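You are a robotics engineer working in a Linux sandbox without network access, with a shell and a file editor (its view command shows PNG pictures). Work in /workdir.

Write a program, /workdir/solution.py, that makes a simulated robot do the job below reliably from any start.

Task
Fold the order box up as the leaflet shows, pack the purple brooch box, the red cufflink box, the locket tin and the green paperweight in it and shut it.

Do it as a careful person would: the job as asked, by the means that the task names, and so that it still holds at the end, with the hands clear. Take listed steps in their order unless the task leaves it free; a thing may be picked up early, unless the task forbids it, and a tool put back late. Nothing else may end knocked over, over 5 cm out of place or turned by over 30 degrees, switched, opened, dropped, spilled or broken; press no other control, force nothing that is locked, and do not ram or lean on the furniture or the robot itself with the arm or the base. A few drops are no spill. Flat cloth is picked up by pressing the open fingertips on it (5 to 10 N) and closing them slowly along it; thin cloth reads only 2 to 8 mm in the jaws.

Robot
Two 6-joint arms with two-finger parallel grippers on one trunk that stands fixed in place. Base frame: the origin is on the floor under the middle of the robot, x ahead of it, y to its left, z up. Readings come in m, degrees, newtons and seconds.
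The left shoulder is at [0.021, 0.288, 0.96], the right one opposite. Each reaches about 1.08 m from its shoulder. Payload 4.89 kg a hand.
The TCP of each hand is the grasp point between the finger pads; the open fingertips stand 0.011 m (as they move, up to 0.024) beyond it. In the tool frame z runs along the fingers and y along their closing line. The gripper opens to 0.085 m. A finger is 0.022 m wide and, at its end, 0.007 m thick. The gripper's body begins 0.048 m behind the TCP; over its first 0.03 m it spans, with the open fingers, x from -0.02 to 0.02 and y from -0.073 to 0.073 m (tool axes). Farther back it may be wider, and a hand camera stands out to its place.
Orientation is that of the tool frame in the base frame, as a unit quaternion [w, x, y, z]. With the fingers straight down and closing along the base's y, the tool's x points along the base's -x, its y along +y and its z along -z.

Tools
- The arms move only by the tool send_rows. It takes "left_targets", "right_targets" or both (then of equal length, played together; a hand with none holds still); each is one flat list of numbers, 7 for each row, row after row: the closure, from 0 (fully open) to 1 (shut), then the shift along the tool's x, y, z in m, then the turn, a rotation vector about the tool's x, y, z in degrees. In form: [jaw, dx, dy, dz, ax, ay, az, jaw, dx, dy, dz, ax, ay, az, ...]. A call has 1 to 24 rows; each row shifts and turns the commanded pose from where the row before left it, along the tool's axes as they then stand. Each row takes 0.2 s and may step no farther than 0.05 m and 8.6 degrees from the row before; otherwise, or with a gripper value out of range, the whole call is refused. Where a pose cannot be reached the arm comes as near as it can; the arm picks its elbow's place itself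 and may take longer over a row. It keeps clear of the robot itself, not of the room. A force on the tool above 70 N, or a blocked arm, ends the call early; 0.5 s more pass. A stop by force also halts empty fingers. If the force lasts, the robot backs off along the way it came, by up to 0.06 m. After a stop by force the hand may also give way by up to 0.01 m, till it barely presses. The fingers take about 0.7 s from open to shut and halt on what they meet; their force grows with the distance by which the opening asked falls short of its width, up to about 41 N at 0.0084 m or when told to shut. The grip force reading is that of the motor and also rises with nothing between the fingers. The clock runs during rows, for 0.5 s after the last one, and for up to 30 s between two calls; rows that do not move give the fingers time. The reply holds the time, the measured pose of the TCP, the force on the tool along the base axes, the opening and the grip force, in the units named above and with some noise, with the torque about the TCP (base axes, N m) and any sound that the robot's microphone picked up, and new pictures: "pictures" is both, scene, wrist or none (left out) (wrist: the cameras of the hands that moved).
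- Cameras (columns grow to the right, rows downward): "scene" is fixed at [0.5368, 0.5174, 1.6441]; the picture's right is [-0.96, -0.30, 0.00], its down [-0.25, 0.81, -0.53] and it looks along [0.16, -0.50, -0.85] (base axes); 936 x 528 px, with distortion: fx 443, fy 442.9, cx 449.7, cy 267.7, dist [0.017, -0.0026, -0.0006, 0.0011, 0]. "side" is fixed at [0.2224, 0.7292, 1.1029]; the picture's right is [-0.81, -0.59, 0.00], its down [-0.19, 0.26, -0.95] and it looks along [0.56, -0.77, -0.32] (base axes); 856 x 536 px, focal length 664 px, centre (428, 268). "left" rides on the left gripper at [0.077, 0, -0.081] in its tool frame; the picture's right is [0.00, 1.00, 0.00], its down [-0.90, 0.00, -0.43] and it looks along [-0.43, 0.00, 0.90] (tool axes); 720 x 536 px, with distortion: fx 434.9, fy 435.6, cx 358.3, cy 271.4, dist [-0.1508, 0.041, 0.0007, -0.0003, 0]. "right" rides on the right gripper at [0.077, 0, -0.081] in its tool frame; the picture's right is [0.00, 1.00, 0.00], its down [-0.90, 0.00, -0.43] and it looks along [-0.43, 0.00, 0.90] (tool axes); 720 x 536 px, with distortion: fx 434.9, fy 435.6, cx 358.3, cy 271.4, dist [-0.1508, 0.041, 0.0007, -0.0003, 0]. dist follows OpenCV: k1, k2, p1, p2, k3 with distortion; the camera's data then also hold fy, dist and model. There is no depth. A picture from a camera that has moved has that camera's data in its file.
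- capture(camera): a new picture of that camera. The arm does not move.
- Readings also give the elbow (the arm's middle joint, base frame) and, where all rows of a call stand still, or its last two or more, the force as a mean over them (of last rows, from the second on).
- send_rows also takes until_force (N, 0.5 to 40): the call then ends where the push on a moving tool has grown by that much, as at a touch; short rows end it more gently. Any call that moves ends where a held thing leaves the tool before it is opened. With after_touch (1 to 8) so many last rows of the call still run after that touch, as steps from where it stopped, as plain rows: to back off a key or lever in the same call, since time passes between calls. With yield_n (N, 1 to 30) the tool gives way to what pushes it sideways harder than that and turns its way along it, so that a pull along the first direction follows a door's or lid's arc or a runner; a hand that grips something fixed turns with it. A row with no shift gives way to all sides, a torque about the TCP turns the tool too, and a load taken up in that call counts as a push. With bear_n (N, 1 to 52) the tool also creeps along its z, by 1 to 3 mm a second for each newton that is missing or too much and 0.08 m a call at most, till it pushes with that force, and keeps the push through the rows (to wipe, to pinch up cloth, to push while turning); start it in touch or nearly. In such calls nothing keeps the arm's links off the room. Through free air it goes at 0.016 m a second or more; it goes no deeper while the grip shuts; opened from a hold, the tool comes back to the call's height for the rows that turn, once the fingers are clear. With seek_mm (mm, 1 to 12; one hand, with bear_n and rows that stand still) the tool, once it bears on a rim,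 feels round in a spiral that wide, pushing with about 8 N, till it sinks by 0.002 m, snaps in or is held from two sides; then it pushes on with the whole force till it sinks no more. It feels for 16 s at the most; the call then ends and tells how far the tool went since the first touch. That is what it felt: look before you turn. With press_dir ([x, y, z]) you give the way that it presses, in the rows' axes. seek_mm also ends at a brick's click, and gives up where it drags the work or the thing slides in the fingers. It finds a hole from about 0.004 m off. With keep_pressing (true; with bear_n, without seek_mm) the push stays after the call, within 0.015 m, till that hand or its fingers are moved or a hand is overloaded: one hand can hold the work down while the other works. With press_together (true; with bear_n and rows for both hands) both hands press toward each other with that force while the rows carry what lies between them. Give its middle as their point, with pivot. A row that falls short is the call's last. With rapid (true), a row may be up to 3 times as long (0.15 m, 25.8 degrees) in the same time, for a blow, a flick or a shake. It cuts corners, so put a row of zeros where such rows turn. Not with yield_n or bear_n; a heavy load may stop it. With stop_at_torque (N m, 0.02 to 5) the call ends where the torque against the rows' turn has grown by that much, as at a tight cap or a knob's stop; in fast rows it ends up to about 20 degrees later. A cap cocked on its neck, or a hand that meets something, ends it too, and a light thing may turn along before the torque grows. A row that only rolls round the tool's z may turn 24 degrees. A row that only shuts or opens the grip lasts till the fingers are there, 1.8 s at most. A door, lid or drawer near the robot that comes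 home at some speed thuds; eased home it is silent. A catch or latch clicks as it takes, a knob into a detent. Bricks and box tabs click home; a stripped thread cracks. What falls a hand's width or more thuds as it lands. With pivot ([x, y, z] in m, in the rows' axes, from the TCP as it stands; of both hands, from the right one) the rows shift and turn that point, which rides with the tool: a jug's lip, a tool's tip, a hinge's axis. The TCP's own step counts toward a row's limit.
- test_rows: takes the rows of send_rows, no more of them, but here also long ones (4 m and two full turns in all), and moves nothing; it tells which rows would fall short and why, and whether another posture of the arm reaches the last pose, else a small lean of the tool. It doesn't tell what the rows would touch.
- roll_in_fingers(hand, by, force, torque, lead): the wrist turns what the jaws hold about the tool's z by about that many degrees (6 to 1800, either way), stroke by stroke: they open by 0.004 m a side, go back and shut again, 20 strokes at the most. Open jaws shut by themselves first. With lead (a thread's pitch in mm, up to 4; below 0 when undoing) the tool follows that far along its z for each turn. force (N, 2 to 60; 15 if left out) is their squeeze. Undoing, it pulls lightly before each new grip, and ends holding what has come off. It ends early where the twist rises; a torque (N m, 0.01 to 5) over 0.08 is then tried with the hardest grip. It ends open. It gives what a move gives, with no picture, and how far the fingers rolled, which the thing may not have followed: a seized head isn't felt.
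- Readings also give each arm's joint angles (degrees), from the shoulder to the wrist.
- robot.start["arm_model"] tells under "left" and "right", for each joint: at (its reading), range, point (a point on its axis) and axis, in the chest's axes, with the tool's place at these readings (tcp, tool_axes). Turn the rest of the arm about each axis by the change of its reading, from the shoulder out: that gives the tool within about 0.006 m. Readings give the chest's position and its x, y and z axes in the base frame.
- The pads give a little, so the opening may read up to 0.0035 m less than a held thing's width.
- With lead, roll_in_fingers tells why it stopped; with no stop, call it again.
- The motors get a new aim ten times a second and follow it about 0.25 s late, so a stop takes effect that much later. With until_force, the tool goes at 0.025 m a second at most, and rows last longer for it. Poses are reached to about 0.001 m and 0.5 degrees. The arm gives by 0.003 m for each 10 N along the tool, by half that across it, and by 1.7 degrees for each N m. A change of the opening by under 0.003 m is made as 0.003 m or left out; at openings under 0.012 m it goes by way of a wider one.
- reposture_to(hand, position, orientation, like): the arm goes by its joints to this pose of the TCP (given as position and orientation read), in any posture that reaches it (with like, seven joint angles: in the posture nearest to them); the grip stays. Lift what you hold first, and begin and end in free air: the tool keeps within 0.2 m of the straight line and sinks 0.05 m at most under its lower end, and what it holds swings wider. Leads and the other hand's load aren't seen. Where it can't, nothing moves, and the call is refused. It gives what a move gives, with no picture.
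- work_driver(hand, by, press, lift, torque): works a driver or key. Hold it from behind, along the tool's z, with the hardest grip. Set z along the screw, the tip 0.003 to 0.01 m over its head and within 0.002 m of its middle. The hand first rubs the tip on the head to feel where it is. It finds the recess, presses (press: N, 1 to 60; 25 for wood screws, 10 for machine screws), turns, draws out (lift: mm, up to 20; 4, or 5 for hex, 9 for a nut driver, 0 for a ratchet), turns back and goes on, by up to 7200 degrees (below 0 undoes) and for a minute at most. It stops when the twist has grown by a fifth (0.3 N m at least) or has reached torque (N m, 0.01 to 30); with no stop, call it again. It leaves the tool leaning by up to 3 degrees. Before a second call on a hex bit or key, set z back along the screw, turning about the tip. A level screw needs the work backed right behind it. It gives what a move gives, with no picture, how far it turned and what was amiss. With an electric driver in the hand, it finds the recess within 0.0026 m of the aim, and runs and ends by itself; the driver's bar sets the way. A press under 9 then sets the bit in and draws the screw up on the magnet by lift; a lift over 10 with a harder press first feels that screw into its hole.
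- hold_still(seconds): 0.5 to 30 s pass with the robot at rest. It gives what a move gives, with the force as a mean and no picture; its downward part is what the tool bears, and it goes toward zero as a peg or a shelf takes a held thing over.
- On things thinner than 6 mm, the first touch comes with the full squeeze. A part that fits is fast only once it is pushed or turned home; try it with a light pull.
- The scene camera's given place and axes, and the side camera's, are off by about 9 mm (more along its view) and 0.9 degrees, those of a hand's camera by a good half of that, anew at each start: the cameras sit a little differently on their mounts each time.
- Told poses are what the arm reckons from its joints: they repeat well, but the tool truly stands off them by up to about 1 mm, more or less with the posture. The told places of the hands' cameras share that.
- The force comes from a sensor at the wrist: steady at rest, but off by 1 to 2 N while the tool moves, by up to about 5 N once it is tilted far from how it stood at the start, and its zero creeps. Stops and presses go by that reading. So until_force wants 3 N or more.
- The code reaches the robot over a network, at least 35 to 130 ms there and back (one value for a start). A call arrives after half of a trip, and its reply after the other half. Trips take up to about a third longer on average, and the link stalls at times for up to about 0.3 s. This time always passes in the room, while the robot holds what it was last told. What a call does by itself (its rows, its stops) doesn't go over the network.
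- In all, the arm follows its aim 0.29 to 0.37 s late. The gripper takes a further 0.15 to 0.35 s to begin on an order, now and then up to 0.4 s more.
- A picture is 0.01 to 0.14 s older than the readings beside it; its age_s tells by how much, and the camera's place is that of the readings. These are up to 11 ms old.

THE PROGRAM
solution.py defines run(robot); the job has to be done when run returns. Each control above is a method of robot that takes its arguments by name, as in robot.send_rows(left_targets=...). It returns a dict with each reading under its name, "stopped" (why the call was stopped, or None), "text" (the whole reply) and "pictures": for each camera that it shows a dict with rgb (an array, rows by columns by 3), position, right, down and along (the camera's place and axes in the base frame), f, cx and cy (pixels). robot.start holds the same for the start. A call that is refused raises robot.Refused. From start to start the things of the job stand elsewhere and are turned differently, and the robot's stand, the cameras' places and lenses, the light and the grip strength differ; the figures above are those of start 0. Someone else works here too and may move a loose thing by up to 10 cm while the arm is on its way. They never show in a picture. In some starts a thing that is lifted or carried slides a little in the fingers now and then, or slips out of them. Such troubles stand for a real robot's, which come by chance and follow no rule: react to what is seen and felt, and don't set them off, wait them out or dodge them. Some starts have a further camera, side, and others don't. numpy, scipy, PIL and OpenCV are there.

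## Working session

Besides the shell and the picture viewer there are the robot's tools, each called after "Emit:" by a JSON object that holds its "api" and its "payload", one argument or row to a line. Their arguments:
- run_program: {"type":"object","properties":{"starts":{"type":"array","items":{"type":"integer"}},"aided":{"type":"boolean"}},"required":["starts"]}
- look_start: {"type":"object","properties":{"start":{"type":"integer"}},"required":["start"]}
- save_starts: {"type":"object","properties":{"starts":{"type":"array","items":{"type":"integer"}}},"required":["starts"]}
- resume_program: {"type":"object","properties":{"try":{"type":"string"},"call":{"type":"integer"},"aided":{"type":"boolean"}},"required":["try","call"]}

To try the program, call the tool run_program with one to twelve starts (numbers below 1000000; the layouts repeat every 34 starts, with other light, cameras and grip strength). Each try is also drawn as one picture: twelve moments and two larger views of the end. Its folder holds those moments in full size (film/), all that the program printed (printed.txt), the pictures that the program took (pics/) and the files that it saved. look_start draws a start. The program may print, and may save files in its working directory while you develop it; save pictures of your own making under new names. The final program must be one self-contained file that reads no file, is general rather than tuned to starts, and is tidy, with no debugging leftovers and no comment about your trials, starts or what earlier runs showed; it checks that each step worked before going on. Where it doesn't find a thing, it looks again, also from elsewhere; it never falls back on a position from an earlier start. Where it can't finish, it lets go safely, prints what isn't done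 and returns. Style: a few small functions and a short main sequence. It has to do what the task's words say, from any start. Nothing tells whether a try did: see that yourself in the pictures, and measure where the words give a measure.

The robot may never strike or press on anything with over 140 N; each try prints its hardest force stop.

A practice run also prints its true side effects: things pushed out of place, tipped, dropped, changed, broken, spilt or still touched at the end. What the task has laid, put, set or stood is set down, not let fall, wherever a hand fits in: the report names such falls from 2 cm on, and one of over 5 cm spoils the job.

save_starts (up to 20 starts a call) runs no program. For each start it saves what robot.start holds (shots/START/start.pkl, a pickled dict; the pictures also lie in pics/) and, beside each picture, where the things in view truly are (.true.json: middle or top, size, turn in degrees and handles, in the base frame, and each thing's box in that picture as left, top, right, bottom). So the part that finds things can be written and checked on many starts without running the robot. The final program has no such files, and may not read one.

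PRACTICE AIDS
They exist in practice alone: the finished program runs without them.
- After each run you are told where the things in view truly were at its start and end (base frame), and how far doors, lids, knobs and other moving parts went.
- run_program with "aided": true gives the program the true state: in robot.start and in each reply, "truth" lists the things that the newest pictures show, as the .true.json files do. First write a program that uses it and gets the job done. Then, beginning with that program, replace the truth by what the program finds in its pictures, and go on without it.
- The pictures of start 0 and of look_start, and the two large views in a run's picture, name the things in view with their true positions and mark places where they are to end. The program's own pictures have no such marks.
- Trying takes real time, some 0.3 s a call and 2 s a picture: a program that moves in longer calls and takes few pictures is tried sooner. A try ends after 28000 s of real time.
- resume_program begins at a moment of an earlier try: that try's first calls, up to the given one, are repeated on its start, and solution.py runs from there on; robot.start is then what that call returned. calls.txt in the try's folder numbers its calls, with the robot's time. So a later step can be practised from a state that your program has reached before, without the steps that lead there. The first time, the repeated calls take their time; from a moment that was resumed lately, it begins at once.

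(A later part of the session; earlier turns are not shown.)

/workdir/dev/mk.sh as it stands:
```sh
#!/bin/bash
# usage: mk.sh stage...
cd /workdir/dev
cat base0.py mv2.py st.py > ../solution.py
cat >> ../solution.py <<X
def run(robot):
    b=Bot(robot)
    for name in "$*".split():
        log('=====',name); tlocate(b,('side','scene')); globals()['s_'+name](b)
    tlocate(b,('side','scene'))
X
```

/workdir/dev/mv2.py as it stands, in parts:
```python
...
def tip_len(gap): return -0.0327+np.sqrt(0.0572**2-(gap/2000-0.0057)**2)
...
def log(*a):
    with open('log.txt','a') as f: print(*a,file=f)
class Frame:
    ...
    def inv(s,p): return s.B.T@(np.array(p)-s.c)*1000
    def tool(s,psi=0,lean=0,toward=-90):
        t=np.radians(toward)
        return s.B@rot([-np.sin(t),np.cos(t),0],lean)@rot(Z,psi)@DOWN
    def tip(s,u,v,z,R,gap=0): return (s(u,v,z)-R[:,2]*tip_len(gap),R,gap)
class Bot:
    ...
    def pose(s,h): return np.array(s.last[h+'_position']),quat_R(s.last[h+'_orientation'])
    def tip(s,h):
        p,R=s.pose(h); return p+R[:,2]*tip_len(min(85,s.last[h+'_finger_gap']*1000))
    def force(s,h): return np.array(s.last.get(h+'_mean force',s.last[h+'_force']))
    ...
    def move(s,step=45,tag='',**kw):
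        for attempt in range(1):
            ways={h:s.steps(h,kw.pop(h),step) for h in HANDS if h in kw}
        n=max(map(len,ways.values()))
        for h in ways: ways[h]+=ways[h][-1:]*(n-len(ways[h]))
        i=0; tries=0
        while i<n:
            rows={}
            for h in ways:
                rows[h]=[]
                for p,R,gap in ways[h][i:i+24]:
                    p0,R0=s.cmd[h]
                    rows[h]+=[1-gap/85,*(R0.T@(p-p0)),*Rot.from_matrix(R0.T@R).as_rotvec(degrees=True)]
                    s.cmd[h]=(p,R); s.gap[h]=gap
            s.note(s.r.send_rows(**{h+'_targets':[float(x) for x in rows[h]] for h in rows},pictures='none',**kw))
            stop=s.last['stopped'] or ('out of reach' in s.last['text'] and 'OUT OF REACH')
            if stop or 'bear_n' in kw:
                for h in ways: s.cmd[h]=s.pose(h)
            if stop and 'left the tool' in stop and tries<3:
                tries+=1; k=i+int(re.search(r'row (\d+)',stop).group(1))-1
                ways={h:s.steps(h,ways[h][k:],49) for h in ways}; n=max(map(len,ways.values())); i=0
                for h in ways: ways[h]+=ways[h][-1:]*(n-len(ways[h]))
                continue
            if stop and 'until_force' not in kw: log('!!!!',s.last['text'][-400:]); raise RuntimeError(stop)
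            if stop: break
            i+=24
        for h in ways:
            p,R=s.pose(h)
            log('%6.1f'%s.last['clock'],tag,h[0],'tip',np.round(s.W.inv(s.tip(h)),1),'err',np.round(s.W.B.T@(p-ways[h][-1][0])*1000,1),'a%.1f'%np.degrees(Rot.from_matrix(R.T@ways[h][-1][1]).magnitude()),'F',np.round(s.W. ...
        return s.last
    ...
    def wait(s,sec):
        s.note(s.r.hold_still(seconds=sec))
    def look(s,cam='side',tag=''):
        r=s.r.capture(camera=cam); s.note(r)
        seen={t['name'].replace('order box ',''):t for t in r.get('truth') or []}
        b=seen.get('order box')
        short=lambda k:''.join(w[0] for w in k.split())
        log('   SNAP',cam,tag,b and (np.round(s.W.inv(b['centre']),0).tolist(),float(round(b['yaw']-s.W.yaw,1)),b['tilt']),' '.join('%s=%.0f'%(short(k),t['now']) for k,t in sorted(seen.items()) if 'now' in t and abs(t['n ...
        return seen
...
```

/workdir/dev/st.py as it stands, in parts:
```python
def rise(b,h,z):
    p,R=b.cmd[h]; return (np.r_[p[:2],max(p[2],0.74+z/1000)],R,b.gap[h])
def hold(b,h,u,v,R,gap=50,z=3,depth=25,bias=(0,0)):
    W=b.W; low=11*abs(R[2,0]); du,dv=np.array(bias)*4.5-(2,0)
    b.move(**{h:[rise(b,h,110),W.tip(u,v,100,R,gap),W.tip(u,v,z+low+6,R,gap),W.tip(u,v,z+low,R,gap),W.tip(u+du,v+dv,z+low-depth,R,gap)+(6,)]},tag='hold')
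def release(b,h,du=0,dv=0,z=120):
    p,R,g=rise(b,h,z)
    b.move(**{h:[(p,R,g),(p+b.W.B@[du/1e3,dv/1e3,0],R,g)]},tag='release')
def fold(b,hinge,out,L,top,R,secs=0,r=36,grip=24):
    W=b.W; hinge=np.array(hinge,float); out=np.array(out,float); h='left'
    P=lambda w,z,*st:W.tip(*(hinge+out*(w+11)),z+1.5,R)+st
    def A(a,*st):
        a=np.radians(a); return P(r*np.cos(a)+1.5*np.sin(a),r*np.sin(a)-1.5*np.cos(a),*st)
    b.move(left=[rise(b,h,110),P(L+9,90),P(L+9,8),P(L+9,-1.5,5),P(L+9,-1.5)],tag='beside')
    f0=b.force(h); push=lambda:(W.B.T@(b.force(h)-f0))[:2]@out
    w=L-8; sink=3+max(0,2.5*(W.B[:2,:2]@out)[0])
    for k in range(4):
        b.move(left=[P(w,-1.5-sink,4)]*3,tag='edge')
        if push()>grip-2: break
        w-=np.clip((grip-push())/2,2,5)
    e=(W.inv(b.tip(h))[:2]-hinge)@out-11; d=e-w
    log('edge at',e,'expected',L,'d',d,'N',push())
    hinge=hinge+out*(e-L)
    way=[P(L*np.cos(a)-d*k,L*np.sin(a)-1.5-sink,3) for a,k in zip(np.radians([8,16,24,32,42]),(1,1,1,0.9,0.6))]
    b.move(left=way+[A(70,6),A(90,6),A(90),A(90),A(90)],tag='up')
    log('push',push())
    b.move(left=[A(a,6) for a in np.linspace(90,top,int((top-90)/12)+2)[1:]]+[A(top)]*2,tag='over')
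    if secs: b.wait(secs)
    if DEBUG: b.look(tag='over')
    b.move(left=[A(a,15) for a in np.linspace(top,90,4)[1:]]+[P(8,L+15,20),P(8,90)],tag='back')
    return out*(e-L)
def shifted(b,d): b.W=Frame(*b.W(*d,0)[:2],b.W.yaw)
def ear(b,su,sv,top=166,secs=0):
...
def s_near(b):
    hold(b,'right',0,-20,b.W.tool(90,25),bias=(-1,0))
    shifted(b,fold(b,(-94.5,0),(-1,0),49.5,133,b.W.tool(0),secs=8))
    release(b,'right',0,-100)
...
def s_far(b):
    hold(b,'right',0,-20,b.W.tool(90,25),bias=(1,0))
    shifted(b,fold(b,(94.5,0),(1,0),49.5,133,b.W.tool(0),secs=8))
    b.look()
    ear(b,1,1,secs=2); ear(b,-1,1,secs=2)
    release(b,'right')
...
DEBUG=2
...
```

```bash
/workdir/dev/lg
```

```text
016_start0
===== near
 SNAP side ([765.0, 91.0, 1.0], 8.0, 0) 
 SNAP scene ([765.0, 91.0, 1.0], 8.0, 0) 
 LOC 0.7648 0.0909 8.2 7
 5.2 hold r tip [-1.5 -19.6 7.] err [4.7 0.5 23.6] a1.1 F [2.6 1. 39.7] g54.0 
 8.9 beside l tip [-163.9 -0.1 0.2] err [0.1 -0. 0.2] a0.2 F [-0.2 -0.2 0.3] g0.0 
 11.1 edge l tip [-154.1 -0.3 -1.6] err [-6.7 -0.3 1.4] a1.0 F [-20.3 1.8 7.9] g0.0 
 12.5 edge l tip [-153.1 -0.4 -1.6] err [-7.6 -0.5 1.4] a1.2 F [-22.8 1.6 8.4] g0.0 
edge at 47.56954647231032 expected 49.5 d 8.069546472310321 N 22.615514136277056
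 19.0 up l tip [-106. -0.3 36.8] err [-0.9 -0.3 -0.7] a0.1 F [-3.2 -0.1 -0.2] g0.0 
push 2.9570183568529864
 21.8 over l tip [-80.4 -0.5 29.7] err [-0.2 -0.4 0.8] a0.2 F [-4.3 -0.2 1.4] g0.0 
 SNAP side over ([3.0, -0.0, 1.0], -0.2, 0) ls=130
 32.4 back l tip [-110.9 0.1 91.5] err [0.6 0.1 -0.] a0.2 F [0.5 -0.2 0.] g0.0 
 35.0 release r tip [-9.3 -119.6 101.] err [-0.9 0.4 0.2] a0.2 F [1.5 0.6 -1.4] g49.6 
===== carry
 SNAP side ([-1.0, -1.0, 1.0], -0.2, 0) ls=76
 SNAP scene ([-1.0, -1.0, 1.0], -0.2, 0) ls=76
 LOC 0.7662 0.0900 8.0 7
 39.6 pinch l tip [-93. 19.9 17.4] err [1.5 -0. -0.5] a0.2 F [-0.2 -0.1 0.5] g2.8 
 42.3 carry l tip [-107.6 126.4 17.4] err [1.5 0.2 -0.5] a0.4 F [0.3 -1.7 1.8] g2.8 
 44.4 let go l tip [-96.5 20.5 89.5] err [1.4 0.6 -0.5] a0.4 F [-0.1 0. -0.1] g44.8 
===== far
 SNAP side ([2.0, 0.0, 1.0], 0.0, 0) ls=76
 SNAP scene ([2.0, 0.0, 1.0], 0.0, 0) ls=76
 LOC 0.7369 0.1804 -0.1 7
 48.1 hold r tip [1.8 -19.4 7.] err [-0.4 0.7 23.7] a0.8 F [-9. -2.7 39.4] g53.6 
 52.3 beside l tip [164.2 0. -0.] err [0.2 0.1 -0.] a0.1 F [0.4 -0.3 -0.4] g0.0 
 54.5 edge l tip [154.4 0.1 -0.7] err [6.8 0.2 4.8] a1.4 F [19.9 -1.7 4.6] g0.0 
 55.8 edge l tip [154.3 0.2 -0.7] err [8.9 0.3 4.8] a1.6 F [23.5 -1.4 3.2] g0.0 
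edge at 48.8166142667379 expected 49.5 d 9.570712424308944 N 23.09135555853706
 62.4 up l tip [107.2 0.1 37.4] err [0.8 0.1 -0.1] a0.1 F [4. 0.8 -0.2] g0.0 
push 3.558673532956842
 65.1 over l tip [82.4 0.3 29.6] err [0.9 0.3 0.7] a0.4 F [4.3 0.1 1.8] g0.0 
 SNAP side over ([0.0, 1.0, 1.0], 0.1, 0) ls=76 rs=131
 75.8 back l tip [112.8 0.4 92.] err [-0.1 0.4 0.5] a0.2 F [0.1 -0.2 0.2] g0.0 
 SNAP side ([1.0, 1.0, 1.0], 0.1, 0) ls=76 rs=77
 77.9 ear l tip [121.3 121.6 12.7] err [-0.1 0.4 0.7] a0.3 F [0.6 -0.1 -0.3] g0.0 
 79.8 a20 l tip [97.7 123.6 12.3] err [0.3 -0.1 0.3] a0.2 F [1.9 -0.2 -0.3] g0.0 
 81.4 a40 l tip [83.9 121.3 12.1] err [0.3 -0.2 0.1] a0.1 F [2. 0. -0.6] g0.0 
 83.0 a60 l tip [70.8 113.7 12.2] err [0.2 0.3 0.2] a0.2 F [1.7 0.6 -0.3] g0.0 
 84.8 a80 l tip [61.8 100.5 12.8] err [0.4 0.5 0.8] a0.2 F [0.9 1.2 -0.1] g0.0 
 86.4 a100 l tip [58.1 87.3 12.8] err [0.3 0.6 0.8] a0.1 F [0.8 0.8 0.3] g0.0 
 87.9 a120 l tip [57.4 76.1 12.9] err [-0.2 0.6 0.9] a0.1 F [0.4 0.6 0.2] g0.0 
 90.5 swept l tip [74.2 49.8 12.7] err [-0.2 0.1 0.7] a0.1 F [-0.2 0.3 0.3] g0.0 
 SNAP side swept ([2.0, 1.0, 1.0], 0.1, 0) ls=76 rbe=162 rs=72
 94.9 back l tip [54.2 49.9 90.2] err [-0.2 0.2 0.2] a0.1 F [0.3 -0.4 -0.2] g0.0 
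 97.3 ear l tip [-121.7 121.3 12.1] err [-0.2 0.1 0.1] a0.2 F [0.4 -0.5 0.5] g0.0 
 99.2 a20 l tip [-97.2 124.2 12.1] err [0.2 0.5 0.1] a0.2 F [-1.2 -1.2 0.3] g0.0 
 100.8 a40 l tip [-84.1 121.9 12.2] err [-0.4 0.4 0.2] a0.2 F [-1.1 -0.3 0.1] g0.0 
 102.4 a60 l tip [-70.6 113.8 12.5] err [0.1 0.3 0.5] a0.2 F [-1. 0.2 0.1] g0.0 
 104.2 a80 l tip [-61.6 100.1 12.6] err [-0.3 0.1 0.6] a0.2 F [-0.5 0.5 0.4] g0.0 
 105.7 a100 l tip [-57.3 86.9 12.4] err [0.4 0.3 0.4] a0.3 F [-0. 0.8 0.3] g0.0 
 107.3 a120 l tip [-57.4 75.2 12.8] err [-0. -0.2 0.8] a0.4 F [0.2 0.6 0.4] g0.0 
 109.8 swept l tip [-73.7 50. 12.5] err [0.5 0.4 0.5] a0.4 F [0.8 0.3 -0.] g0.0 
 SNAP side swept ([2.0, 1.0, 1.0], 0.1, 0) lbe=166 ls=72 rbe=92 rs=72
 114.3 back l tip [-54.8 49.9 90.1] err [-0.6 0.3 0.1] a0.4 F [0.3 -0.5 -0.1] g0.0 
 116.7 release r tip [3. -20.3 100.9] err [-0.2 -0.3 0.2] a0.2 F [1.8 -0.2 -1.8] g49.6 
===== ears
 SNAP side ([2.0, -0.0, 1.0], 0.1, 0) lbe=94 ls=71 rbe=92 rs=72
 SNAP scene ([2.0, -0.0, 1.0], 0.1, 0) lbe=94 ls=71 rbe=92 rs=72
 LOC 0.7382 0.1804 -0.1 7
 120.3 hold r tip [-34.5 -168.2 5.6] err [2.5 0.2 22.8] a0.2 F [-4.1 -3.7 44.6] g64.4 
 123.1 ear l tip [121.7 -121.2 14.2] err [0.1 0. 2.2] a0.4 F [0.7 -0.4 0.2] g0.0 
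 125.1 a20 l tip [97.3 -123.8 14.2] err [-0.2 0.1 2.2] a0.5 F [1.8 0.3 -0.1] g0.0 
 126.6 a40 l tip [83.9 -121.3 14.2] err [0.1 0.4 2.2] a0.5 F [2. -0.5 -0.4] g0.0 
 128.2 a60 l tip [71.1 -113.9 13.6] err [0.3 -0.3 1.6] a0.5 F [1.1 -1.1 -0.4] g0.0 
 130.0 a80 l tip [61.3 -100. 14.4] err [-0.1 0.1 2.4] a0.4 F [0.5 -1.1 -0.] g0.0 
 131.6 a100 l tip [58.5 -86.3 14.] err [0.5 0.5 2.] a0.5 F [0.6 -1.5 0.3] g0.0 
 133.1 a120 l tip [58. -75.6 14.3] err [0.3 -0.1 2.3] a0.4 F [0.2 -1.3 0.3] g0.0 
 135.1 swept l tip [66.3 -56.4 14.] err [-0.2 0.1 2.] a0.4 F [-0.4 -1.2 0.3] g0.0 
 SNAP side swept ([-0.0, 1.0, 2.0], 0.1, 0) lbe=94 ls=71 rbe=92 rfe=150 rs=75
 136.9 back l tip [46. -56.2 91.5] err [-0.5 0.3 1.5] a0.4 F [0.3 -0.6 -0.3] g0.0 
 141.1 hold r tip [35.8 -167.8 5.8] err [2.7 0.5 23.] a0.4 F [-2.6 -0.1 41.4] g64.4 
 143.6 ear l tip [-121.1 -120.4 13.2] err [0.2 0.8 1.1] a0.5 F [0. -0.6 0.9] g0.0 
 145.6 a20 l tip [-97.6 -122.8 12.9] err [-0.4 1.1 0.9] a0.4 F [-1.4 -0.7 0.2] g0.0 
 147.1 a40 l tip [-83.7 -120.7 13.5] err [-0.3 0.9 1.5] a0.4 F [-1.3 -1.1 0.5] g0.0 
 148.7 a60 l tip [-70.1 -113. 13.2] err [0.3 0.6 1.1] a0.5 F [-1.1 -1.4 0.1] g0.0 
 150.4 a80 l tip [-61.2 -99.4 13.4] err [0. 0.6 1.4] a0.4 F [-0.3 -1.4 0.7] g0.0 
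 152.0 a100 l tip [-57.5 -86.2 13.1] err [-0. 0.6 1.1] a0.8 F [-0.1 -1.8 0.5] g0.0 
 153.6 a120 l tip [-57.1 -75.1 13.8] err [0.2 0.5 1.8] a0.6 F [0.1 -1. 0.4] g0.0 
 155.5 swept l tip [-66.2 -56.2 13.3] err [-0. 0.4 1.3] a0.7 F [0.6 -0.9 -0.3] g0.0 
 SNAP side swept ([-0.0, -0.0, 2.0], 0.1, 0) lbe=94 lfe=150 ls=74 rbe=92 rfe=78 rs=71
 157.4 back l tip [-46.5 -56.1 91.2] err [-0.3 0.5 1.2] a0.5 F [0. -0.4 -0.1] g0.0 
 160.0 release r tip [32.8 -228.2 102.1] err [-0.2 -0.3 0.] a0.3 F [1.1 -0.5 -1.] g60.0 
 SNAP side ([-0.0, -0.0, 2.0], 0.1, 0) lbe=94 lfe=78 ls=71 rbe=92 rfe=78 rs=71
 SNAP scene ([-0.0, -0.0, 2.0], 0.1, 0) lbe=94 lfe=78 ls=71 rbe=92 rfe=78 rs=71
 LOC 0.7376 0.1804 -0.2 7
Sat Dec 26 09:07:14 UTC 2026
```

```bash
cd /workdir/dev; python3 - <<'E'
s=open('st.py').read()
a=s.index('def fold'); b=s.index('def shifted')
s=s[:a]+'''def lift(b,h,hinge,out,L,R,grip):
    W=b.W; hinge=np.array(hinge,float); out=np.array(out,float)
    P=lambda w,z,*st:W.tip(*(hinge+out*(w+11)),z+1.5,R)+st
    b.move(**{h:[rise(b,h,110),P(L+9,90),P(L+9,8)]})
    b.move(**{h:[P(L+9,-1.5,5),P(L+9,-1.5)]},tag='beside')
    f0=b.force(h); push=lambda:(W.B.T@(b.force(h)-f0))[:2]@out
    w=L-grip/3; sink=3+max(0,0.1*grip*(W.B[:2,:2]@out)[0])
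    for k in range(4):
        b.move(**{h:[P(w,-1.5-sink,4)]*3},tag='edge')
        if push()>0.85*grip: break
        w-=np.clip((grip-push())/2,2,5)
    e=(W.inv(b.tip(h))[:2]-hinge)@out-11; d=e-w
    log('edge at',e,'expected',L,'d',d,'N',push())
    hinge+=out*(e+0.8-L); d+=0.8
    way=[P(L*np.cos(a)-d*k,L*np.sin(a)-1.5-sink,3) for a,k in zip(np.radians([8,16,24,32,42]),(1,1,1,0.9,0.6))]
    return P,way,push,out*(e+0.8-L)
def fold(b,hinge,out,L,top,R,secs=0,r=36,grip=24):
    P,way,push,shift=lift(b,'left',hinge,out,L,R,grip)
    def A(a,*st):
        a=np.radians(a); return P(r*np.cos(a)+1.5*np.sin(a),r*np.sin(a)-1.5*np.cos(a),*st)
    b.move(left=way+[A(70,6),A(90,6),A(90),A(90),A(90)],tag='up')
    log('push',push())
    b.move(left=[A(a,6) for a in np.linspace(90,top,int((top-90)/12)+2)[1:]]+[A(top)]*2,tag='over')
    if secs: b.wait(secs)
    if DEBUG: b.look(tag='over')
    b.move(left=[A(a,15) for a in np.linspace(top,90,4)[1:]]+[P(8,L+15,20),P(8,90)],tag='back')
    return shift
'''+s[b:]
s+='''
def s_front(b):
    W=b.W; L=104
    b.move(right=[W.tip(0,-215,130,W.tool(90))])
    hold(b,'left',0,40,W.tool(-90,20,90),gap=40,depth=20,bias=(0,-0.5))
    P,way,push,shift=lift(b,'right',(0,-86.6),(0,-1),L,W.tool(90),14)
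    way=way[:3]+[P(L*np.cos(a)-k,L*np.sin(a)-12,9) for a,k in zip(np.radians([35,50,65,80]),(4,0,0,0))]
    b.move(right=way+[P(0,88,9)]*3,tag='up'); b.look()
    for w,z in((-15,85),(-28,76),(-37,64),(-40,53)):
        b.move(right=[P(w,z,6)]*3,tag='over'); b.look()
    b.move(right=[P(-25,75,15),P(10,90,15),P(70,90,20),P(90,110)],tag='back'); b.look()
def s_roll(b):
    W=b.W
    def G(v,z,lean,gap,*st):
        R=W.tool(0,lean)
        return (W(0,v,z)+R[:,1]*gap/2000-R[:,2]*tip_len(gap),R,gap)+st
    b.move(right=[G(-215,90,25,42),G(-210,50,25,42)],tag='behind')
    for v,z,lean,gap in((-140,50,25,42),(-110,48,25,42),(-95,44,25,42),(-88.5,35,25,42),(-88.5,34,12,42),(-88.5,33,0,42),(-88.5,27,0,36),(-88.5,20,0,32),(-88.5,18,0,22),(-88.5,16,0,14),(-88.5,16,0,8)):
        b.move(right=[G(v,z,lean,gap,7)]*4,tag='roll'); b.look()
    b.move(right=[G(-88.5,16,0,8)[:2]+(0,)]*4,tag='squeeze'); b.look()
    b.move(right=[G(-88.5,16,0,8)[:2]+(30,)]*4,tag='open'); b.look()
    release(b,'right',0,-60); release(b,'left',0,60)
'''
s=s.replace("DEBUG=2","DEBUG=1")
open('st.py','w').write(s)
s=open('mv2.py').read()
s=s.replace("            if stop or 'bear_n' in kw:\n","            for h in ways:\n                if np.linalg.norm(s.force(h))<3.5 and s.last[h+'_grip_force']<1e9 and s.tip(h)[2]>0.745: s.cmd[h]=(s.pose(h)[0],s.cmd[h][1])\n            if stop or 'bear_n' in kw:\n")
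open('mv2.py','w').write(s)
E
./mk.sh front roll; tail -3 ../runs/016_start0/calls.txt
```

```text
83 160.0 s send_rows
84 160.1 s capture
85 160.2 s capture
```

Emit:
{"api": "resume_program", "payload": {
  "try": "016_start0",
  "call": 83,
  "aided": true
}}

```text
start 0: the program ran to its end; ended at 239 s after 55 calls; force stops 0; side effects: none; picture: runs/017_start0/film.png
truly, at the start (base frame, m): order box middle [0.765, 0.091, 0.741], turned 8.0 degrees; purple brooch box middle [0.797, -0.194, 0.762], turned -19.0 degrees; order box inside top [0.765, 0.092, 0.743], turned 8.0 degrees; red cufflink box middle [0.844, -0.312, 0.762], turned -29.0 degrees; locket tin middle [0.88, -0.229, 0.761], turned -23.0 degrees; green paperweight middle [0.762, -0.276, 0.762], turned -23.0 degrees; order box left back ear middle [0.631, 0.183, 0.741], turned to 0.0 degrees (shut 90.0, open 0.0); order box left side middle [0.647, 0.074, 0.741], turned to 0.0 degrees (shut 90.0, open 0.0); order box left lid wing middle [0.625, 0.293, 0.741], turned to 0.0 degrees (shut 90.0, open 0.0); order box back wall middle [0.749, 0.201, 0.741], turned to -0.0 degrees (shut 90.0, open 0.0); order box left front ear middle [0.663, -0.038, 0.741], turned to -0.0 degrees (shut 90.0, open 0.0); order box lid middle [0.734, 0.306, 0.741], turned to 0.0 degrees (shut 90.0, open 0.0); order box front wall middle [0.781, -0.019, 0.741], turned to -0.0 degrees (shut 90.0, open 0.0); order box wall top middle [0.785, -0.047, 0.741], turned to -0.0 degrees (shut 90.0, open 0.0); order box inner wall middle [0.789, -0.074, 0.741], turned to -0.0 degrees (shut 90.0, open 0.0); order box right back ear middle [0.867, 0.217, 0.741], turned to 0.0 degrees (shut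 90.0, open 0.0)
truly, at the end (base frame, m): order box middle [0.739, 0.18, 0.741], turned 0.0 degrees; purple brooch box middle [0.797, -0.194, 0.762], turned -19.0 degrees; order box inside top [0.739, 0.182, 0.743], turned 0.0 degrees; red cufflink box middle [0.844, -0.312, 0.762], turned -29.0 degrees; locket tin middle [0.88, -0.229, 0.761], turned -23.0 degrees; green paperweight middle [0.762, -0.276, 0.762], turned -23.0 degrees; order box inner wall middle [0.739, 0.072, 0.811], turned to 27.6 degrees (shut 90.0, open 0.0); order box wall top middle [0.739, 0.064, 0.785], turned to 27.6 degrees (shut 90.0, open 0.0); order box front wall middle [0.739, 0.079, 0.762], turned to 54.1 degrees (shut 90.0, open 0.0); order box right front ear middle [0.811, 0.091, 0.772], turned to 78.7 degrees (shut 90.0, open 0.0); order box left front ear middle [0.666, 0.091, 0.772], turned to 78.3 degrees (shut 90.0, open 0.0); order box left back ear middle [0.666, 0.262, 0.772], turned to 94.2 degrees (shut 90.0, open 0.0); order box right back ear middle [0.813, 0.262, 0.771], turned to 92.1 degrees (shut 90.0, open 0.0); order box back wall middle [0.74, 0.291, 0.742], turned to 0.3 degrees (shut 90.0, open 0.0); order box lid middle [0.74, 0.397, 0.742], turned to -0.4 degrees (shut 90.0, open 0.0); order box left side middle [0.639, 0.181, 0.766], turned to 76.6 degrees (shut 90.0, open 0.0)
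truly, parts that move: order box left back ear turns from 90 (shut) to 0 (open) degrees: 0 at the start, 0 to 165.7 on the way, 94.2 at the end; order box left side turns from 90 (shut) to 0 (open) degrees: 0 at the start, 0 to 129.6 on the way, 76.6 at the end; order box left lid wing turns from 90 (shut) to 0 (open) degrees: 0 at the start, 0 to 0 on the way, 0 at the end; order box back wall turns from 90 (shut) to 0 (open) degrees: -0 at the start, -0 to 0.4 on the way, 0.3 at the end; order box left front ear turns from 90 (shut) to 0 (open) degrees: -0 at the start, -0 to 149.9 on the way, 78.3 at the end; order box lid turns from 90 (shut) to 0 (open) degrees: 0 at the start, -0.4 to 0 on the way, -0.4 at the end; order box front wall turns from 90 (shut) to 0 (open) degrees: -0 at the start, -0.4 to 96.3 on the way, 54.1 at the end; order box wall top turns from 90 (shut) to 0 (open) degrees: -0 at the start, -0.1 to 51.6 on the way, 27.6 at the end
```

```bash
/workdir/dev/lg
```

```text
017_start0
===== front
 SNAP side ([738.0, 180.0, 2.0], 0.0, 0) lbe=94 lfe=78 ls=71 rbe=92 rfe=78 rs=71
 SNAP scene ([738.0, 180.0, 2.0], 0.0, 0) lbe=94 lfe=78 ls=71 rbe=92 rfe=78 rs=71
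 LOC 0.7376 0.1804 -0.2 7
 162.2 r tip [-0.2 -214.3 129.8] err [-0.2 0.7 -0.2] a0.1 F [0.8 -0.2 -0.6] g0.0 
 166.8 hold l tip [0.4 40.1 5.1] err [2.4 2.3 18.] a0.3 F [-4.6 4.4 38.9] g42.4 
 169.3 r tip [-0. -211.4 10.1] err [0. -0.8 0.6] a0.1 F [-0.7 -0.1 -0.2] g0.0 
 170.9 beside r tip [0.2 -210.3 0.3] err [0.2 0.3 0.3] a0.1 F [0.5 0.3 -0.2] g0.0 
 172.8 edge r tip [0.7 -200.5 0.4] err [0.7 -3.4 3.4] a0.4 F [-1.9 -9.1 8.4] g0.0 
 174.2 edge r tip [0.7 -200.5 0.4] err [0.8 -5.6 3.4] a0.7 F [-3.9 -13.9 9.4] g0.0 
edge at 102.91242842886828 expected 104 d 5.874001208031615 N 14.228876520949264
 182.4 up r tip [-0.7 -96.4 90.1] err [-0.7 1. 0.6] a0.2 F [0.6 -1.1 2.7] g0.0 
 SNAP side ([0.0, -0.0, 1.0], 0.2, 0) fw=69 iw=11 lbe=94 lfe=81 ls=71 rbe=92 rfe=81 rs=71 wt=38
 184.2 over r tip [0.5 -82.1 86.3] err [0.5 0.2 -0.2] a0.1 F [0.1 -1. 2.3] g0.0 
 SNAP side ([0.0, -0.0, 1.0], 0.2, 0) fw=81 iw=9 lbe=94 lfe=86 ls=71 rbe=92 rfe=86 rs=71 wt=36
 186.1 over r tip [-0.7 -68.7 77.9] err [-0.7 0.6 0.4] a0.1 F [0.4 -0.2 3.9] g0.0 
 SNAP side ([0.0, -0.0, 1.0], 0.2, 0) fw=93 iw=9 lbe=94 lfe=104 ls=72 rbe=92 rfe=104 rs=72 wt=35
 187.9 over r tip [-0.5 -60.4 67.8] err [-0.5 -0.1 2.3] a0.1 F [-1. -1.4 7.3] g0.0 
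 SNAP side ([0.0, -0.0, 1.0], 0.2, 0) fw=96 iw=13 lbe=94 lfe=115 ls=74 rbe=92 rfe=115 rs=74 wt=47
 189.6 over r tip [-0.4 -57.4 62.] err [-0.5 -0.2 7.5] a0.3 F [-3.8 -4.4 17.1] g0.0 
 SNAP side ([0.0, -0.0, 1.0], 0.2, 0) fw=96 iw=19 lbe=94 lfe=121 ls=76 rbe=92 rfe=122 rs=76 wt=51
 192.2 back r tip [-0.1 -186.9 111.] err [-0.1 0.4 -0.5] a0.1 F [-0.3 -0.1 0.1] g0.0 
 SNAP side ([0.0, -0.0, 1.0], 0.2, 0) fw=52 iw=6 lbe=94 lfe=78 ls=76 rbe=92 rfe=78 rs=76 wt=24
===== roll
 SNAP side ([0.0, -0.0, 1.0], 0.2, 0) fw=52 iw=6 lbe=94 lfe=78 ls=76 rbe=92 rfe=78 rs=76 wt=24
 SNAP scene ([0.0, -0.0, 1.0], 0.2, 0) fw=52 iw=6 lbe=94 lfe=78 ls=76 rbe=92 rfe=78 rs=76 wt=24
 LOC 0.7384 0.1804 -0.2 6
 195.9 behind r tip [-0.3 -191.4 58.7] err [-0.3 -0.4 -0.1] a0.2 F [1.5 -0.2 -0.9] g41.6 
 199.5 roll r tip [-0.5 -121.1 58.9] err [-0.4 -0.1 0.1] a0.3 F [2.2 -1.4 -0.4] g41.6 
 SNAP side ([1.0, -0.0, 1.0], 0.2, 0) fw=73 iw=6 lbe=94 lfe=84 ls=74 rbe=92 rfe=84 rs=74 wt=27
 201.9 roll r tip [-0.1 -91.2 57.] err [0. -0.2 0.2] a0.4 F [1.1 -2.5 0.1] g42.0 
 SNAP side ([1.0, -0.0, 1.0], 0.2, 0) fw=94 iw=7 lbe=94 lfe=103 ls=74 rbe=92 rfe=103 rs=74 wt=32
 204.0 roll r tip [0. -75.9 54.7] err [0.1 0.1 1.6] a0.1 F [1.2 -2.3 3.4] g43.6 
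 SNAP side ([1.0, -0.0, 1.0], 0.2, 0) fw=95 iw=10 lbe=94 lfe=109 ls=74 rbe=92 rfe=109 rs=74 wt=40
 206.5 roll r tip [0.3 -69.2 47.5] err [0.3 0.5 3.3] a0.2 F [2.4 -0.8 6.4] g44.8 
 SNAP side ([1.0, -0.0, 1.0], 0.2, 0) fw=95 iw=11 lbe=94 lfe=111 ls=74 rbe=92 rfe=111 rs=74 wt=45
 208.4 roll r tip [0.5 -67.8 41.6] err [0.5 0.2 2.6] a0.2 F [1.4 -1.2 6.2] g46.0 
 SNAP side ([1.0, -0.0, 1.0], 0.2, 0) fw=95 iw=12 lbe=94 lfe=111 ls=75 rbe=92 rfe=111 rs=75 wt=46
 210.2 roll r tip [0.6 -68.2 36.1] err [0.5 -0.6 2.5] a0.4 F [1.1 -4. 6.7] g46.4 
 SNAP side ([1.0, -0.0, 1.0], 0.2, 0) fw=95 iw=14 lbe=94 lfe=115 ls=75 rbe=92 rfe=116 rs=76 wt=49
 211.9 roll r tip [0.6 -71.1 34.5] err [0.5 -0.3 6.3] a0.8 F [0.2 -3.1 12.7] g44.8 
 SNAP side ([1.0, -0.0, 1.0], 0.2, 0) fw=92 iw=19 lbe=94 lfe=110 ls=76 rbe=92 rfe=110 rs=76 wt=51
 213.5 roll r tip [0.5 -72. 33.2] err [0.4 0.8 11.5] a0.9 F [-2.9 -2.5 22.4] g45.2 
 SNAP side ([1.0, -0.0, 1.0], 0.2, 0) fw=90 iw=21 lbe=94 lfe=110 ls=76 rbe=92 rfe=109 rs=76 wt=51
 215.2 roll r tip [0.7 -75.5 31.9] err [0.5 2.1 11.5] a0.5 F [-1.1 1.9 20.8] g45.6 
 SNAP side ([1.0, -0.0, 1.0], 0.2, 0) fw=86 iw=27 lbe=94 lfe=104 ls=76 rbe=92 rfe=104 rs=76 wt=52
 216.8 roll r tip [1. -80.2 30.4] err [0.7 1.4 11.8] a0.6 F [-1.4 0.4 22.] g45.6 
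 SNAP side ([1.0, -0.0, 1.0], 0.2, 0) fw=80 iw=36 lbe=94 lfe=98 ls=76 rbe=92 rfe=98 rs=76 wt=49
 218.5 roll r tip [1.1 -83.6 29.4] err [0.9 0.9 10.8] a0.6 F [-3.2 0.5 20.9] g45.2 
 SNAP side ([1.0, -0.0, 1.0], 0.2, 0) fw=76 iw=46 lbe=94 lfe=93 ls=77 rbe=92 rfe=92 rs=77 wt=44
 225.0 squeeze r tip [1. -85.1 28.2] err [0.9 -0.5 9.6] a0.6 F [-3.1 -1.4 19.5] g45.2 
 SNAP side ([1.0, -0.0, 1.0], 0.2, 0) fw=75 iw=49 lbe=94 lfe=91 ls=78 rbe=92 rfe=91 rs=78 wt=44
 232.3 open r tip [1.3 -85. 28.3] err [1.1 -0.4 9.8] a0.7 F [-1.1 0.8 0.8] g44.8 
 SNAP side ([1.0, -0.0, 1.0], 0.2, 0) fw=75 iw=50 lbe=94 lfe=91 ls=78 rbe=92 rfe=90 rs=78 wt=42
 236.3 release r tip [0.9 -144. 96.8] err [-0.2 0.8 0.5] a0.3 F [0.6 1.1 0.] g30.0 
 239.0 release l tip [-0.1 100.5 116.2] err [2.5 2.8 17.5] a0.6 F [-0.5 -0.4 0.4] g40.0 
 SNAP side ([1.0, -0.0, 1.0], 0.2, 0) fw=54 iw=28 lbe=94 lfe=78 ls=77 rbe=92 rfe=79 wt=28
 SNAP scene ([1.0, -0.0, 1.0], 0.2, 0) fw=54 iw=28 lbe=94 lfe=78 ls=77 rbe=92 rfe=79 wt=28
 LOC 0.7393 0.1801 -0.4 6
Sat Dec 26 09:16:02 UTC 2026
```

```bash
cd /workdir/dev; python3 - <<'E'
s=open('st.py').read()
s=s.replace("(-1,0),49.5,133,b.W.tool(0),secs=8","(-1,0),49.5,135,b.W.tool(0),secs=30").replace("(1,0),49.5,133,b.W.tool(0),secs=8","(1,0),49.5,135,b.W.tool(0),secs=50")
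s=s.replace("    if secs: b.wait(secs)\n    if DEBUG: b.look(tag='over')","    for k in range(secs//10): b.wait(10); log('creep',np.round(b.force('left'),2))\n    if DEBUG: b.look(tag='over')")
open('st.py','w').write(s)
E
./mk.sh near carry far ears
```

```text
(no output)
```

Emit:
{"api": "run_program", "payload": {
  "starts": [0,13],
  "aided": true
}}

```text
start 0: the program ran to its end; ended at 208 s after 71 calls; force stops 0; side effects: none; picture: runs/018_start0/film.png
truly, at the start (base frame, m): order box middle [0.765, 0.091, 0.741], turned 8.0 degrees; purple brooch box middle [0.797, -0.194, 0.762], turned -19.0 degrees; order box inside top [0.765, 0.092, 0.743], turned 8.0 degrees; red cufflink box middle [0.844, -0.312, 0.762], turned -29.0 degrees; locket tin middle [0.88, -0.229, 0.761], turned -23.0 degrees; green paperweight middle [0.762, -0.276, 0.762], turned -23.0 degrees; order box left back ear middle [0.631, 0.183, 0.741], turned to 0.0 degrees (shut 90.0, open 0.0); order box left side middle [0.647, 0.074, 0.741], turned to 0.0 degrees (shut 90.0, open 0.0); order box left lid wing middle [0.625, 0.293, 0.741], turned to 0.0 degrees (shut 90.0, open 0.0); order box back wall middle [0.749, 0.201, 0.741], turned to -0.0 degrees (shut 90.0, open 0.0); order box left front ear middle [0.663, -0.038, 0.741], turned to -0.0 degrees (shut 90.0, open 0.0); order box lid middle [0.734, 0.306, 0.741], turned to 0.0 degrees (shut 90.0, open 0.0); order box front wall middle [0.781, -0.019, 0.741], turned to -0.0 degrees (shut 90.0, open 0.0); order box wall top middle [0.785, -0.047, 0.741], turned to -0.0 degrees (shut 90.0, open 0.0); order box inner wall middle [0.789, -0.074, 0.741], turned to -0.0 degrees (shut 90.0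, open 0.0); order box right back ear middle [0.867, 0.217, 0.741], turned to 0.0 degrees (shut 90.0, open 0.0)
truly, at the end (base frame, m): order box middle [0.737, 0.181, 0.742], turned 0.0 degrees; purple brooch box middle [0.797, -0.194, 0.762], turned -19.0 degrees; order box inside top [0.737, 0.182, 0.743], turned 0.0 degrees; red cufflink box middle [0.844, -0.312, 0.762], turned -29.0 degrees; locket tin middle [0.88, -0.229, 0.761], turned -23.0 degrees; green paperweight middle [0.762, -0.276, 0.762], turned -23.0 degrees; order box left front ear middle [0.662, 0.092, 0.774], turned to 78.4 degrees (shut 90.0, open 0.0); order box left side middle [0.634, 0.181, 0.765], turned to 71.5 degrees (shut 90.0, open 0.0); order box front wall middle [0.737, 0.069, 0.742], turned to -0.1 degrees (shut 90.0, open 0.0); order box inner wall middle [0.737, 0.014, 0.741], turned to 0.3 degrees (shut 90.0, open 0.0); order box wall top middle [0.737, 0.042, 0.742], turned to -0.2 degrees (shut 90.0, open 0.0); order box right front ear middle [0.811, 0.092, 0.774], turned to 79.7 degrees (shut 90.0, open 0.0); order box left back ear middle [0.66, 0.261, 0.773], turned to 95.2 degrees (shut 90.0, open 0.0); order box right side middle [0.838, 0.181, 0.765], turned to 72.8 degrees (shut 90.0, open 0.0); order box right back ear middle [0.812, 0.262, 0.773], turned to 94.6 degrees (shut 90.0, open 0.0); order box back wall middle [0.737, 0.292, 0.741], turned to 0.0 degrees (shut 90.0, open 0.0)
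truly, parts that move: order box left back ear turns from 90 (shut) to 0 (open) degrees: 0 at the start, 0 to 165.6 on the way, 95.2 at the end; order box left side turns from 90 (shut) to 0 (open) degrees: 0 at the start, 0 to 129.8 on the way, 71.5 at the end; order box left lid wing turns from 90 (shut) to 0 (open) degrees: 0 at the start, 0 to 0 on the way, 0 at the end; order box back wall turns from 90 (shut) to 0 (open) degrees: -0 at the start, -0.1 to 0.1 on the way, 0 at the end; order box left front ear turns from 90 (shut) to 0 (open) degrees: -0 at the start, -0 to 149.8 on the way, 78.4 at the end; order box lid turns from 90 (shut) to 0 (open) degrees: 0 at the start, 0 to 0 on the way, 0 at the end; order box front wall turns from 90 (shut) to 0 (open) degrees: -0 at the start, -0.3 to 0.1 on the way, -0.1 at the end; order box wall top turns from 90 (shut) to 0 (open) degrees: -0 at the start, -0.3 to -0 on the way, -0.2 at the end

start 13: the program ran to its end; ended at 203 s after 69 calls; force stops 0; side effects: none; picture: runs/018_start13/film.png
truly, at the start (base frame, m): order box middle [0.786, 0.167, 0.741], turned 3.0 degrees; purple brooch box middle [0.824, -0.217, 0.762], turned 116.0 degrees; order box inside top [0.786, 0.169, 0.743], turned 3.0 degrees; red cufflink box middle [0.875, -0.101, 0.762], turned 106.0 degrees; locket tin middle [0.791, -0.134, 0.761], turned 112.0 degrees; green paperweight middle [0.908, -0.184, 0.762], turned 112.0 degrees; order box left side middle [0.667, 0.162, 0.741], turned to 0.0 degrees (shut 90.0, open 0.0); order box left front ear middle [0.672, 0.049, 0.741], turned to -0.0 degrees (shut 90.0, open 0.0); order box left back ear middle [0.662, 0.272, 0.741], turned to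 0.0 degrees (shut 90.0, open 0.0); order box front wall middle [0.791, 0.056, 0.741], turned to -0.0 degrees (shut 90.0, open 0.0); order box left lid wing middle [0.668, 0.383, 0.741], turned to 0.0 degrees (shut 90.0, open 0.0); order box back wall middle [0.781, 0.278, 0.741], turned to -0.0 degrees (shut 90.0, open 0.0); brown project board middle [0.849, -0.159, 0.746], turned 112.0 degrees; order box wall top middle [0.792, 0.028, 0.741], turned to -0.0 degrees (shut 90.0, open 0.0); order box inner wall middle [0.793, 0.001, 0.741], turned to -0.0 degrees (shut 90.0, open 0.0)
truly, at the end (base frame, m): order box middle [0.736, 0.179, 0.742], turned 0.0 degrees; purple brooch box middle [0.824, -0.217, 0.762], turned 116.0 degrees; order box inside top [0.736, 0.181, 0.743], turned 0.0 degrees; red cufflink box middle [0.875, -0.101, 0.762], turned 106.0 degrees; locket tin middle [0.791, -0.134, 0.761], turned 112.0 degrees; green paperweight middle [0.908, -0.184, 0.762], turned 112.0 degrees; order box left front ear middle [0.662, 0.09, 0.774], turned to 78.5 degrees (shut 90.0, open 0.0); order box left side middle [0.634, 0.179, 0.765], turned to 71.9 degrees (shut 90.0, open 0.0); order box front wall middle [0.737, 0.068, 0.742], turned to -0.0 degrees (shut 90.0, open 0.0); order box inner wall middle [0.737, 0.013, 0.741], turned to 0.3 degrees (shut 90.0, open 0.0); order box wall top middle [0.737, 0.04, 0.742], turned to -0.3 degrees (shut 90.0, open 0.0); order box right front ear middle [0.811, 0.091, 0.773], turned to 79.5 degrees (shut 90.0, open 0.0); order box left back ear middle [0.66, 0.26, 0.773], turned to 95.1 degrees (shut 90.0, open 0.0); brown project board middle [0.849, -0.159, 0.746], turned 112.0 degrees; order box right side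 middle [0.838, 0.179, 0.765], turned to 73.0 degrees (shut 90.0, open 0.0); order box right back ear middle [0.812, 0.261, 0.773], turned to 94.3 degrees (shut 90.0, open 0.0)
truly, parts that move: order box left side turns from 90 (shut) to 0 (open) degrees: 0 at the start, 0 to 130.7 on the way, 71.9 at the end; order box left front ear turns from 90 (shut) to 0 (open) degrees: -0 at the start, -0 to 150.1 on the way, 78.5 at the end; order box left back ear turns from 90 (shut) to 0 (open) degrees: 0 at the start, 0 to 165.9 on the way, 95.1 at the end; order box front wall turns from 90 (shut) to 0 (open) degrees: -0 at the start, -0.2 to 0.1 on the way, -0 at the end; order box left lid wing turns from 90 (shut) to 0 (open) degrees: 0 at the start, 0 to 0 on the way, 0 at the end; order box back wall turns from 90 (shut) to 0 (open) degrees: -0 at the start, -0 to 0.1 on the way, 0 at the end; order box wall top turns from 90 (shut) to 0 (open) degrees: -0 at the start, -0.3 to -0 on the way, -0.3 at the end; order box inner wall turns from 90 (shut) to 0 (open) degrees: -0 at the start, -0 to 0.4 on the way, 0.3 at the end
```

```bash
cd /workdir/runs; for d in $(ls -d * | tail -2); do echo $d; sed -E 's/ +/ /g; s/\[ /[/g; s/ \]/]/g' $d/log.txt | grep -E "SNAP side|creep|push|edge at|swept l|!!|==" | cut -c1-150; done
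```

```text
018_start0
===== near
 SNAP side ([765.0, 91.0, 1.0], 8.0, 0) 
edge at 47.781757996952365 expected 49.5 d 8.454488897882605 N 22.28508523112007
push 3.5082109474617673
creep [-3.01 -2.3 1.8]
creep [-2.84 -2.18 1.7]
creep [-2.82 -2.07 1.69]
 SNAP side over ([3.0, -0.0, 1.0], -0.2, 0) ls=130
===== carry
 SNAP side ([0.0, -1.0, 2.0], -0.2, 0) ls=77
===== far
 SNAP side ([1.0, 0.0, 1.0], 0.0, 0) ls=77
edge at 48.70182184705959 expected 49.5 d 9.62723064203027 N 25.92938010436284
push 3.6897121278266187
creep [3.82 -0.7 1.9]
creep [3.89 -0.4 1.48]
creep [4.05 -0.23 1.3]
creep [4.07 -0.1 1.24]
creep [4.05 0.01 1.23]
 SNAP side over ([1.0, 1.0, 1.0], -0.0, 0) ls=77 rs=132
 SNAP side ([1.0, 1.0, 1.0], -0.0, 0) ls=77 rs=79
 156.6 swept l tip [74.3 49.5 12.] err [-0.1 -0.1 -0.] a0.2 F [-0.3 -0.3 0.5] g0.0 
 SNAP side swept ([1.0, 1.0, 1.0], -0.0, 0) ls=77 rbe=164 rs=74
 170.2 swept l tip [-73.9 49.4 12.5] err [0.4 -0.2 0.5] a0.4 F [0.8 0.2 0.2] g0.0 
 SNAP side swept ([1.0, 1.0, 1.0], -0.0, 0) lbe=166 ls=73 rbe=95 rs=73
===== ears
 SNAP side ([1.0, 1.0, 1.0], -0.0, 0) lbe=95 ls=72 rbe=95 rs=73
 189.0 swept l tip [66.7 -55.9 11.] err [0.3 0.7 -1.] a0.4 F [-0.5 -1. 0.3] g0.0 
 SNAP side swept ([-0.0, -0.0, 2.0], -0.2, 0) lbe=95 ls=72 rbe=95 rfe=152 rs=77
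 203.0 swept l tip [-65.7 -56.8 11.5] err [0.5 -0.2 -0.5] a0.4 F [0.5 -1.1 0.2] g0.0 
 SNAP side swept ([-0.0, -0.0, 2.0], -0.2, 0) lbe=95 lfe=150 ls=76 rbe=95 rfe=80 rs=73
 SNAP side ([-0.0, -0.0, 2.0], -0.2, 0) lbe=95 lfe=78 ls=72 rbe=95 rfe=80 rs=73
018_start13
===== near
 SNAP side ([786.0, 167.0, 1.0], 3.0, 0) 
edge at 48.60252720934375 expected 49.5 d 7.102527209343748 N 20.845428142811112
push 2.951406575819221
creep [-1.7 -1.42 4.16]
creep [-1.55 -1.26 4.]
creep [-1.57 -1.08 3.96]
 SNAP side over ([2.0, -0.0, 1.0], -0.5, 0) ls=131
===== carry
 SNAP side ([1.0, -1.0, 1.0], -0.5, 0) ls=78
===== far
 SNAP side ([1.0, -1.0, 1.0], 0.0, 0) ls=78
edge at 48.422288502470565 expected 49.5 d 10.554119577856461 N 27.26424350788633
push 3.31153971582233
creep [2.34 0.28 3.98]
creep [2.52 0.25 3.39]
creep [2.8 0.29 3.05]
creep [3.06 0.42 2.76]
creep [3.39 0.68 2.34]
 SNAP side over ([0.0, 0.0, 1.0], 0.2, 0) ls=78 rs=133
 SNAP side ([1.0, 0.0, 1.0], 0.2, 0) ls=78 rs=79
 151.4 swept l tip [74.1 49.6 11.7] err [-0.3 -0. -0.3] a0.1 F [-0.2 0.7 0.4] g0.0 
 SNAP side swept ([1.0, 0.0, 1.0], 0.2, 0) ls=78 rbe=164 rs=74
 164.7 swept l tip [-74. 50.2 11.6] err [0.2 0.4 -0.4] a0.3 F [0.8 -0.1 0.7] g0.0 
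 SNAP side swept ([1.0, 0.0, 1.0], 0.2, 0) lbe=166 ls=74 rbe=94 rs=74
===== ears
 SNAP side ([2.0, 0.0, 1.0], 0.2, 0) lbe=95 ls=73 rbe=94 rs=74
 183.7 swept l tip [67.1 -56.3 11.8] err [0.6 0.1 -0.2] a0.2 F [-0.1 -0.6 0.4] g0.0 
 SNAP side swept ([0.0, -0.0, 2.0], -0.2, 0) lbe=95 ls=73 rbe=94 rfe=152 rs=77
 198.3 swept l tip [-65.5 -56.3 12.2] err [0.8 0.2 0.2] a0.1 F [1. -0.5 0.6] g0.0 
 SNAP side swept ([0.0, -0.0, 2.0], -0.2, 0) lbe=95 lfe=150 ls=75 rfe=80 rs=73
 SNAP side ([-1.0, -0.0, 2.0], -0.2, 0) lbe=95 lfe=78 ls=72 rbe=94 rfe=80 rs=73
```

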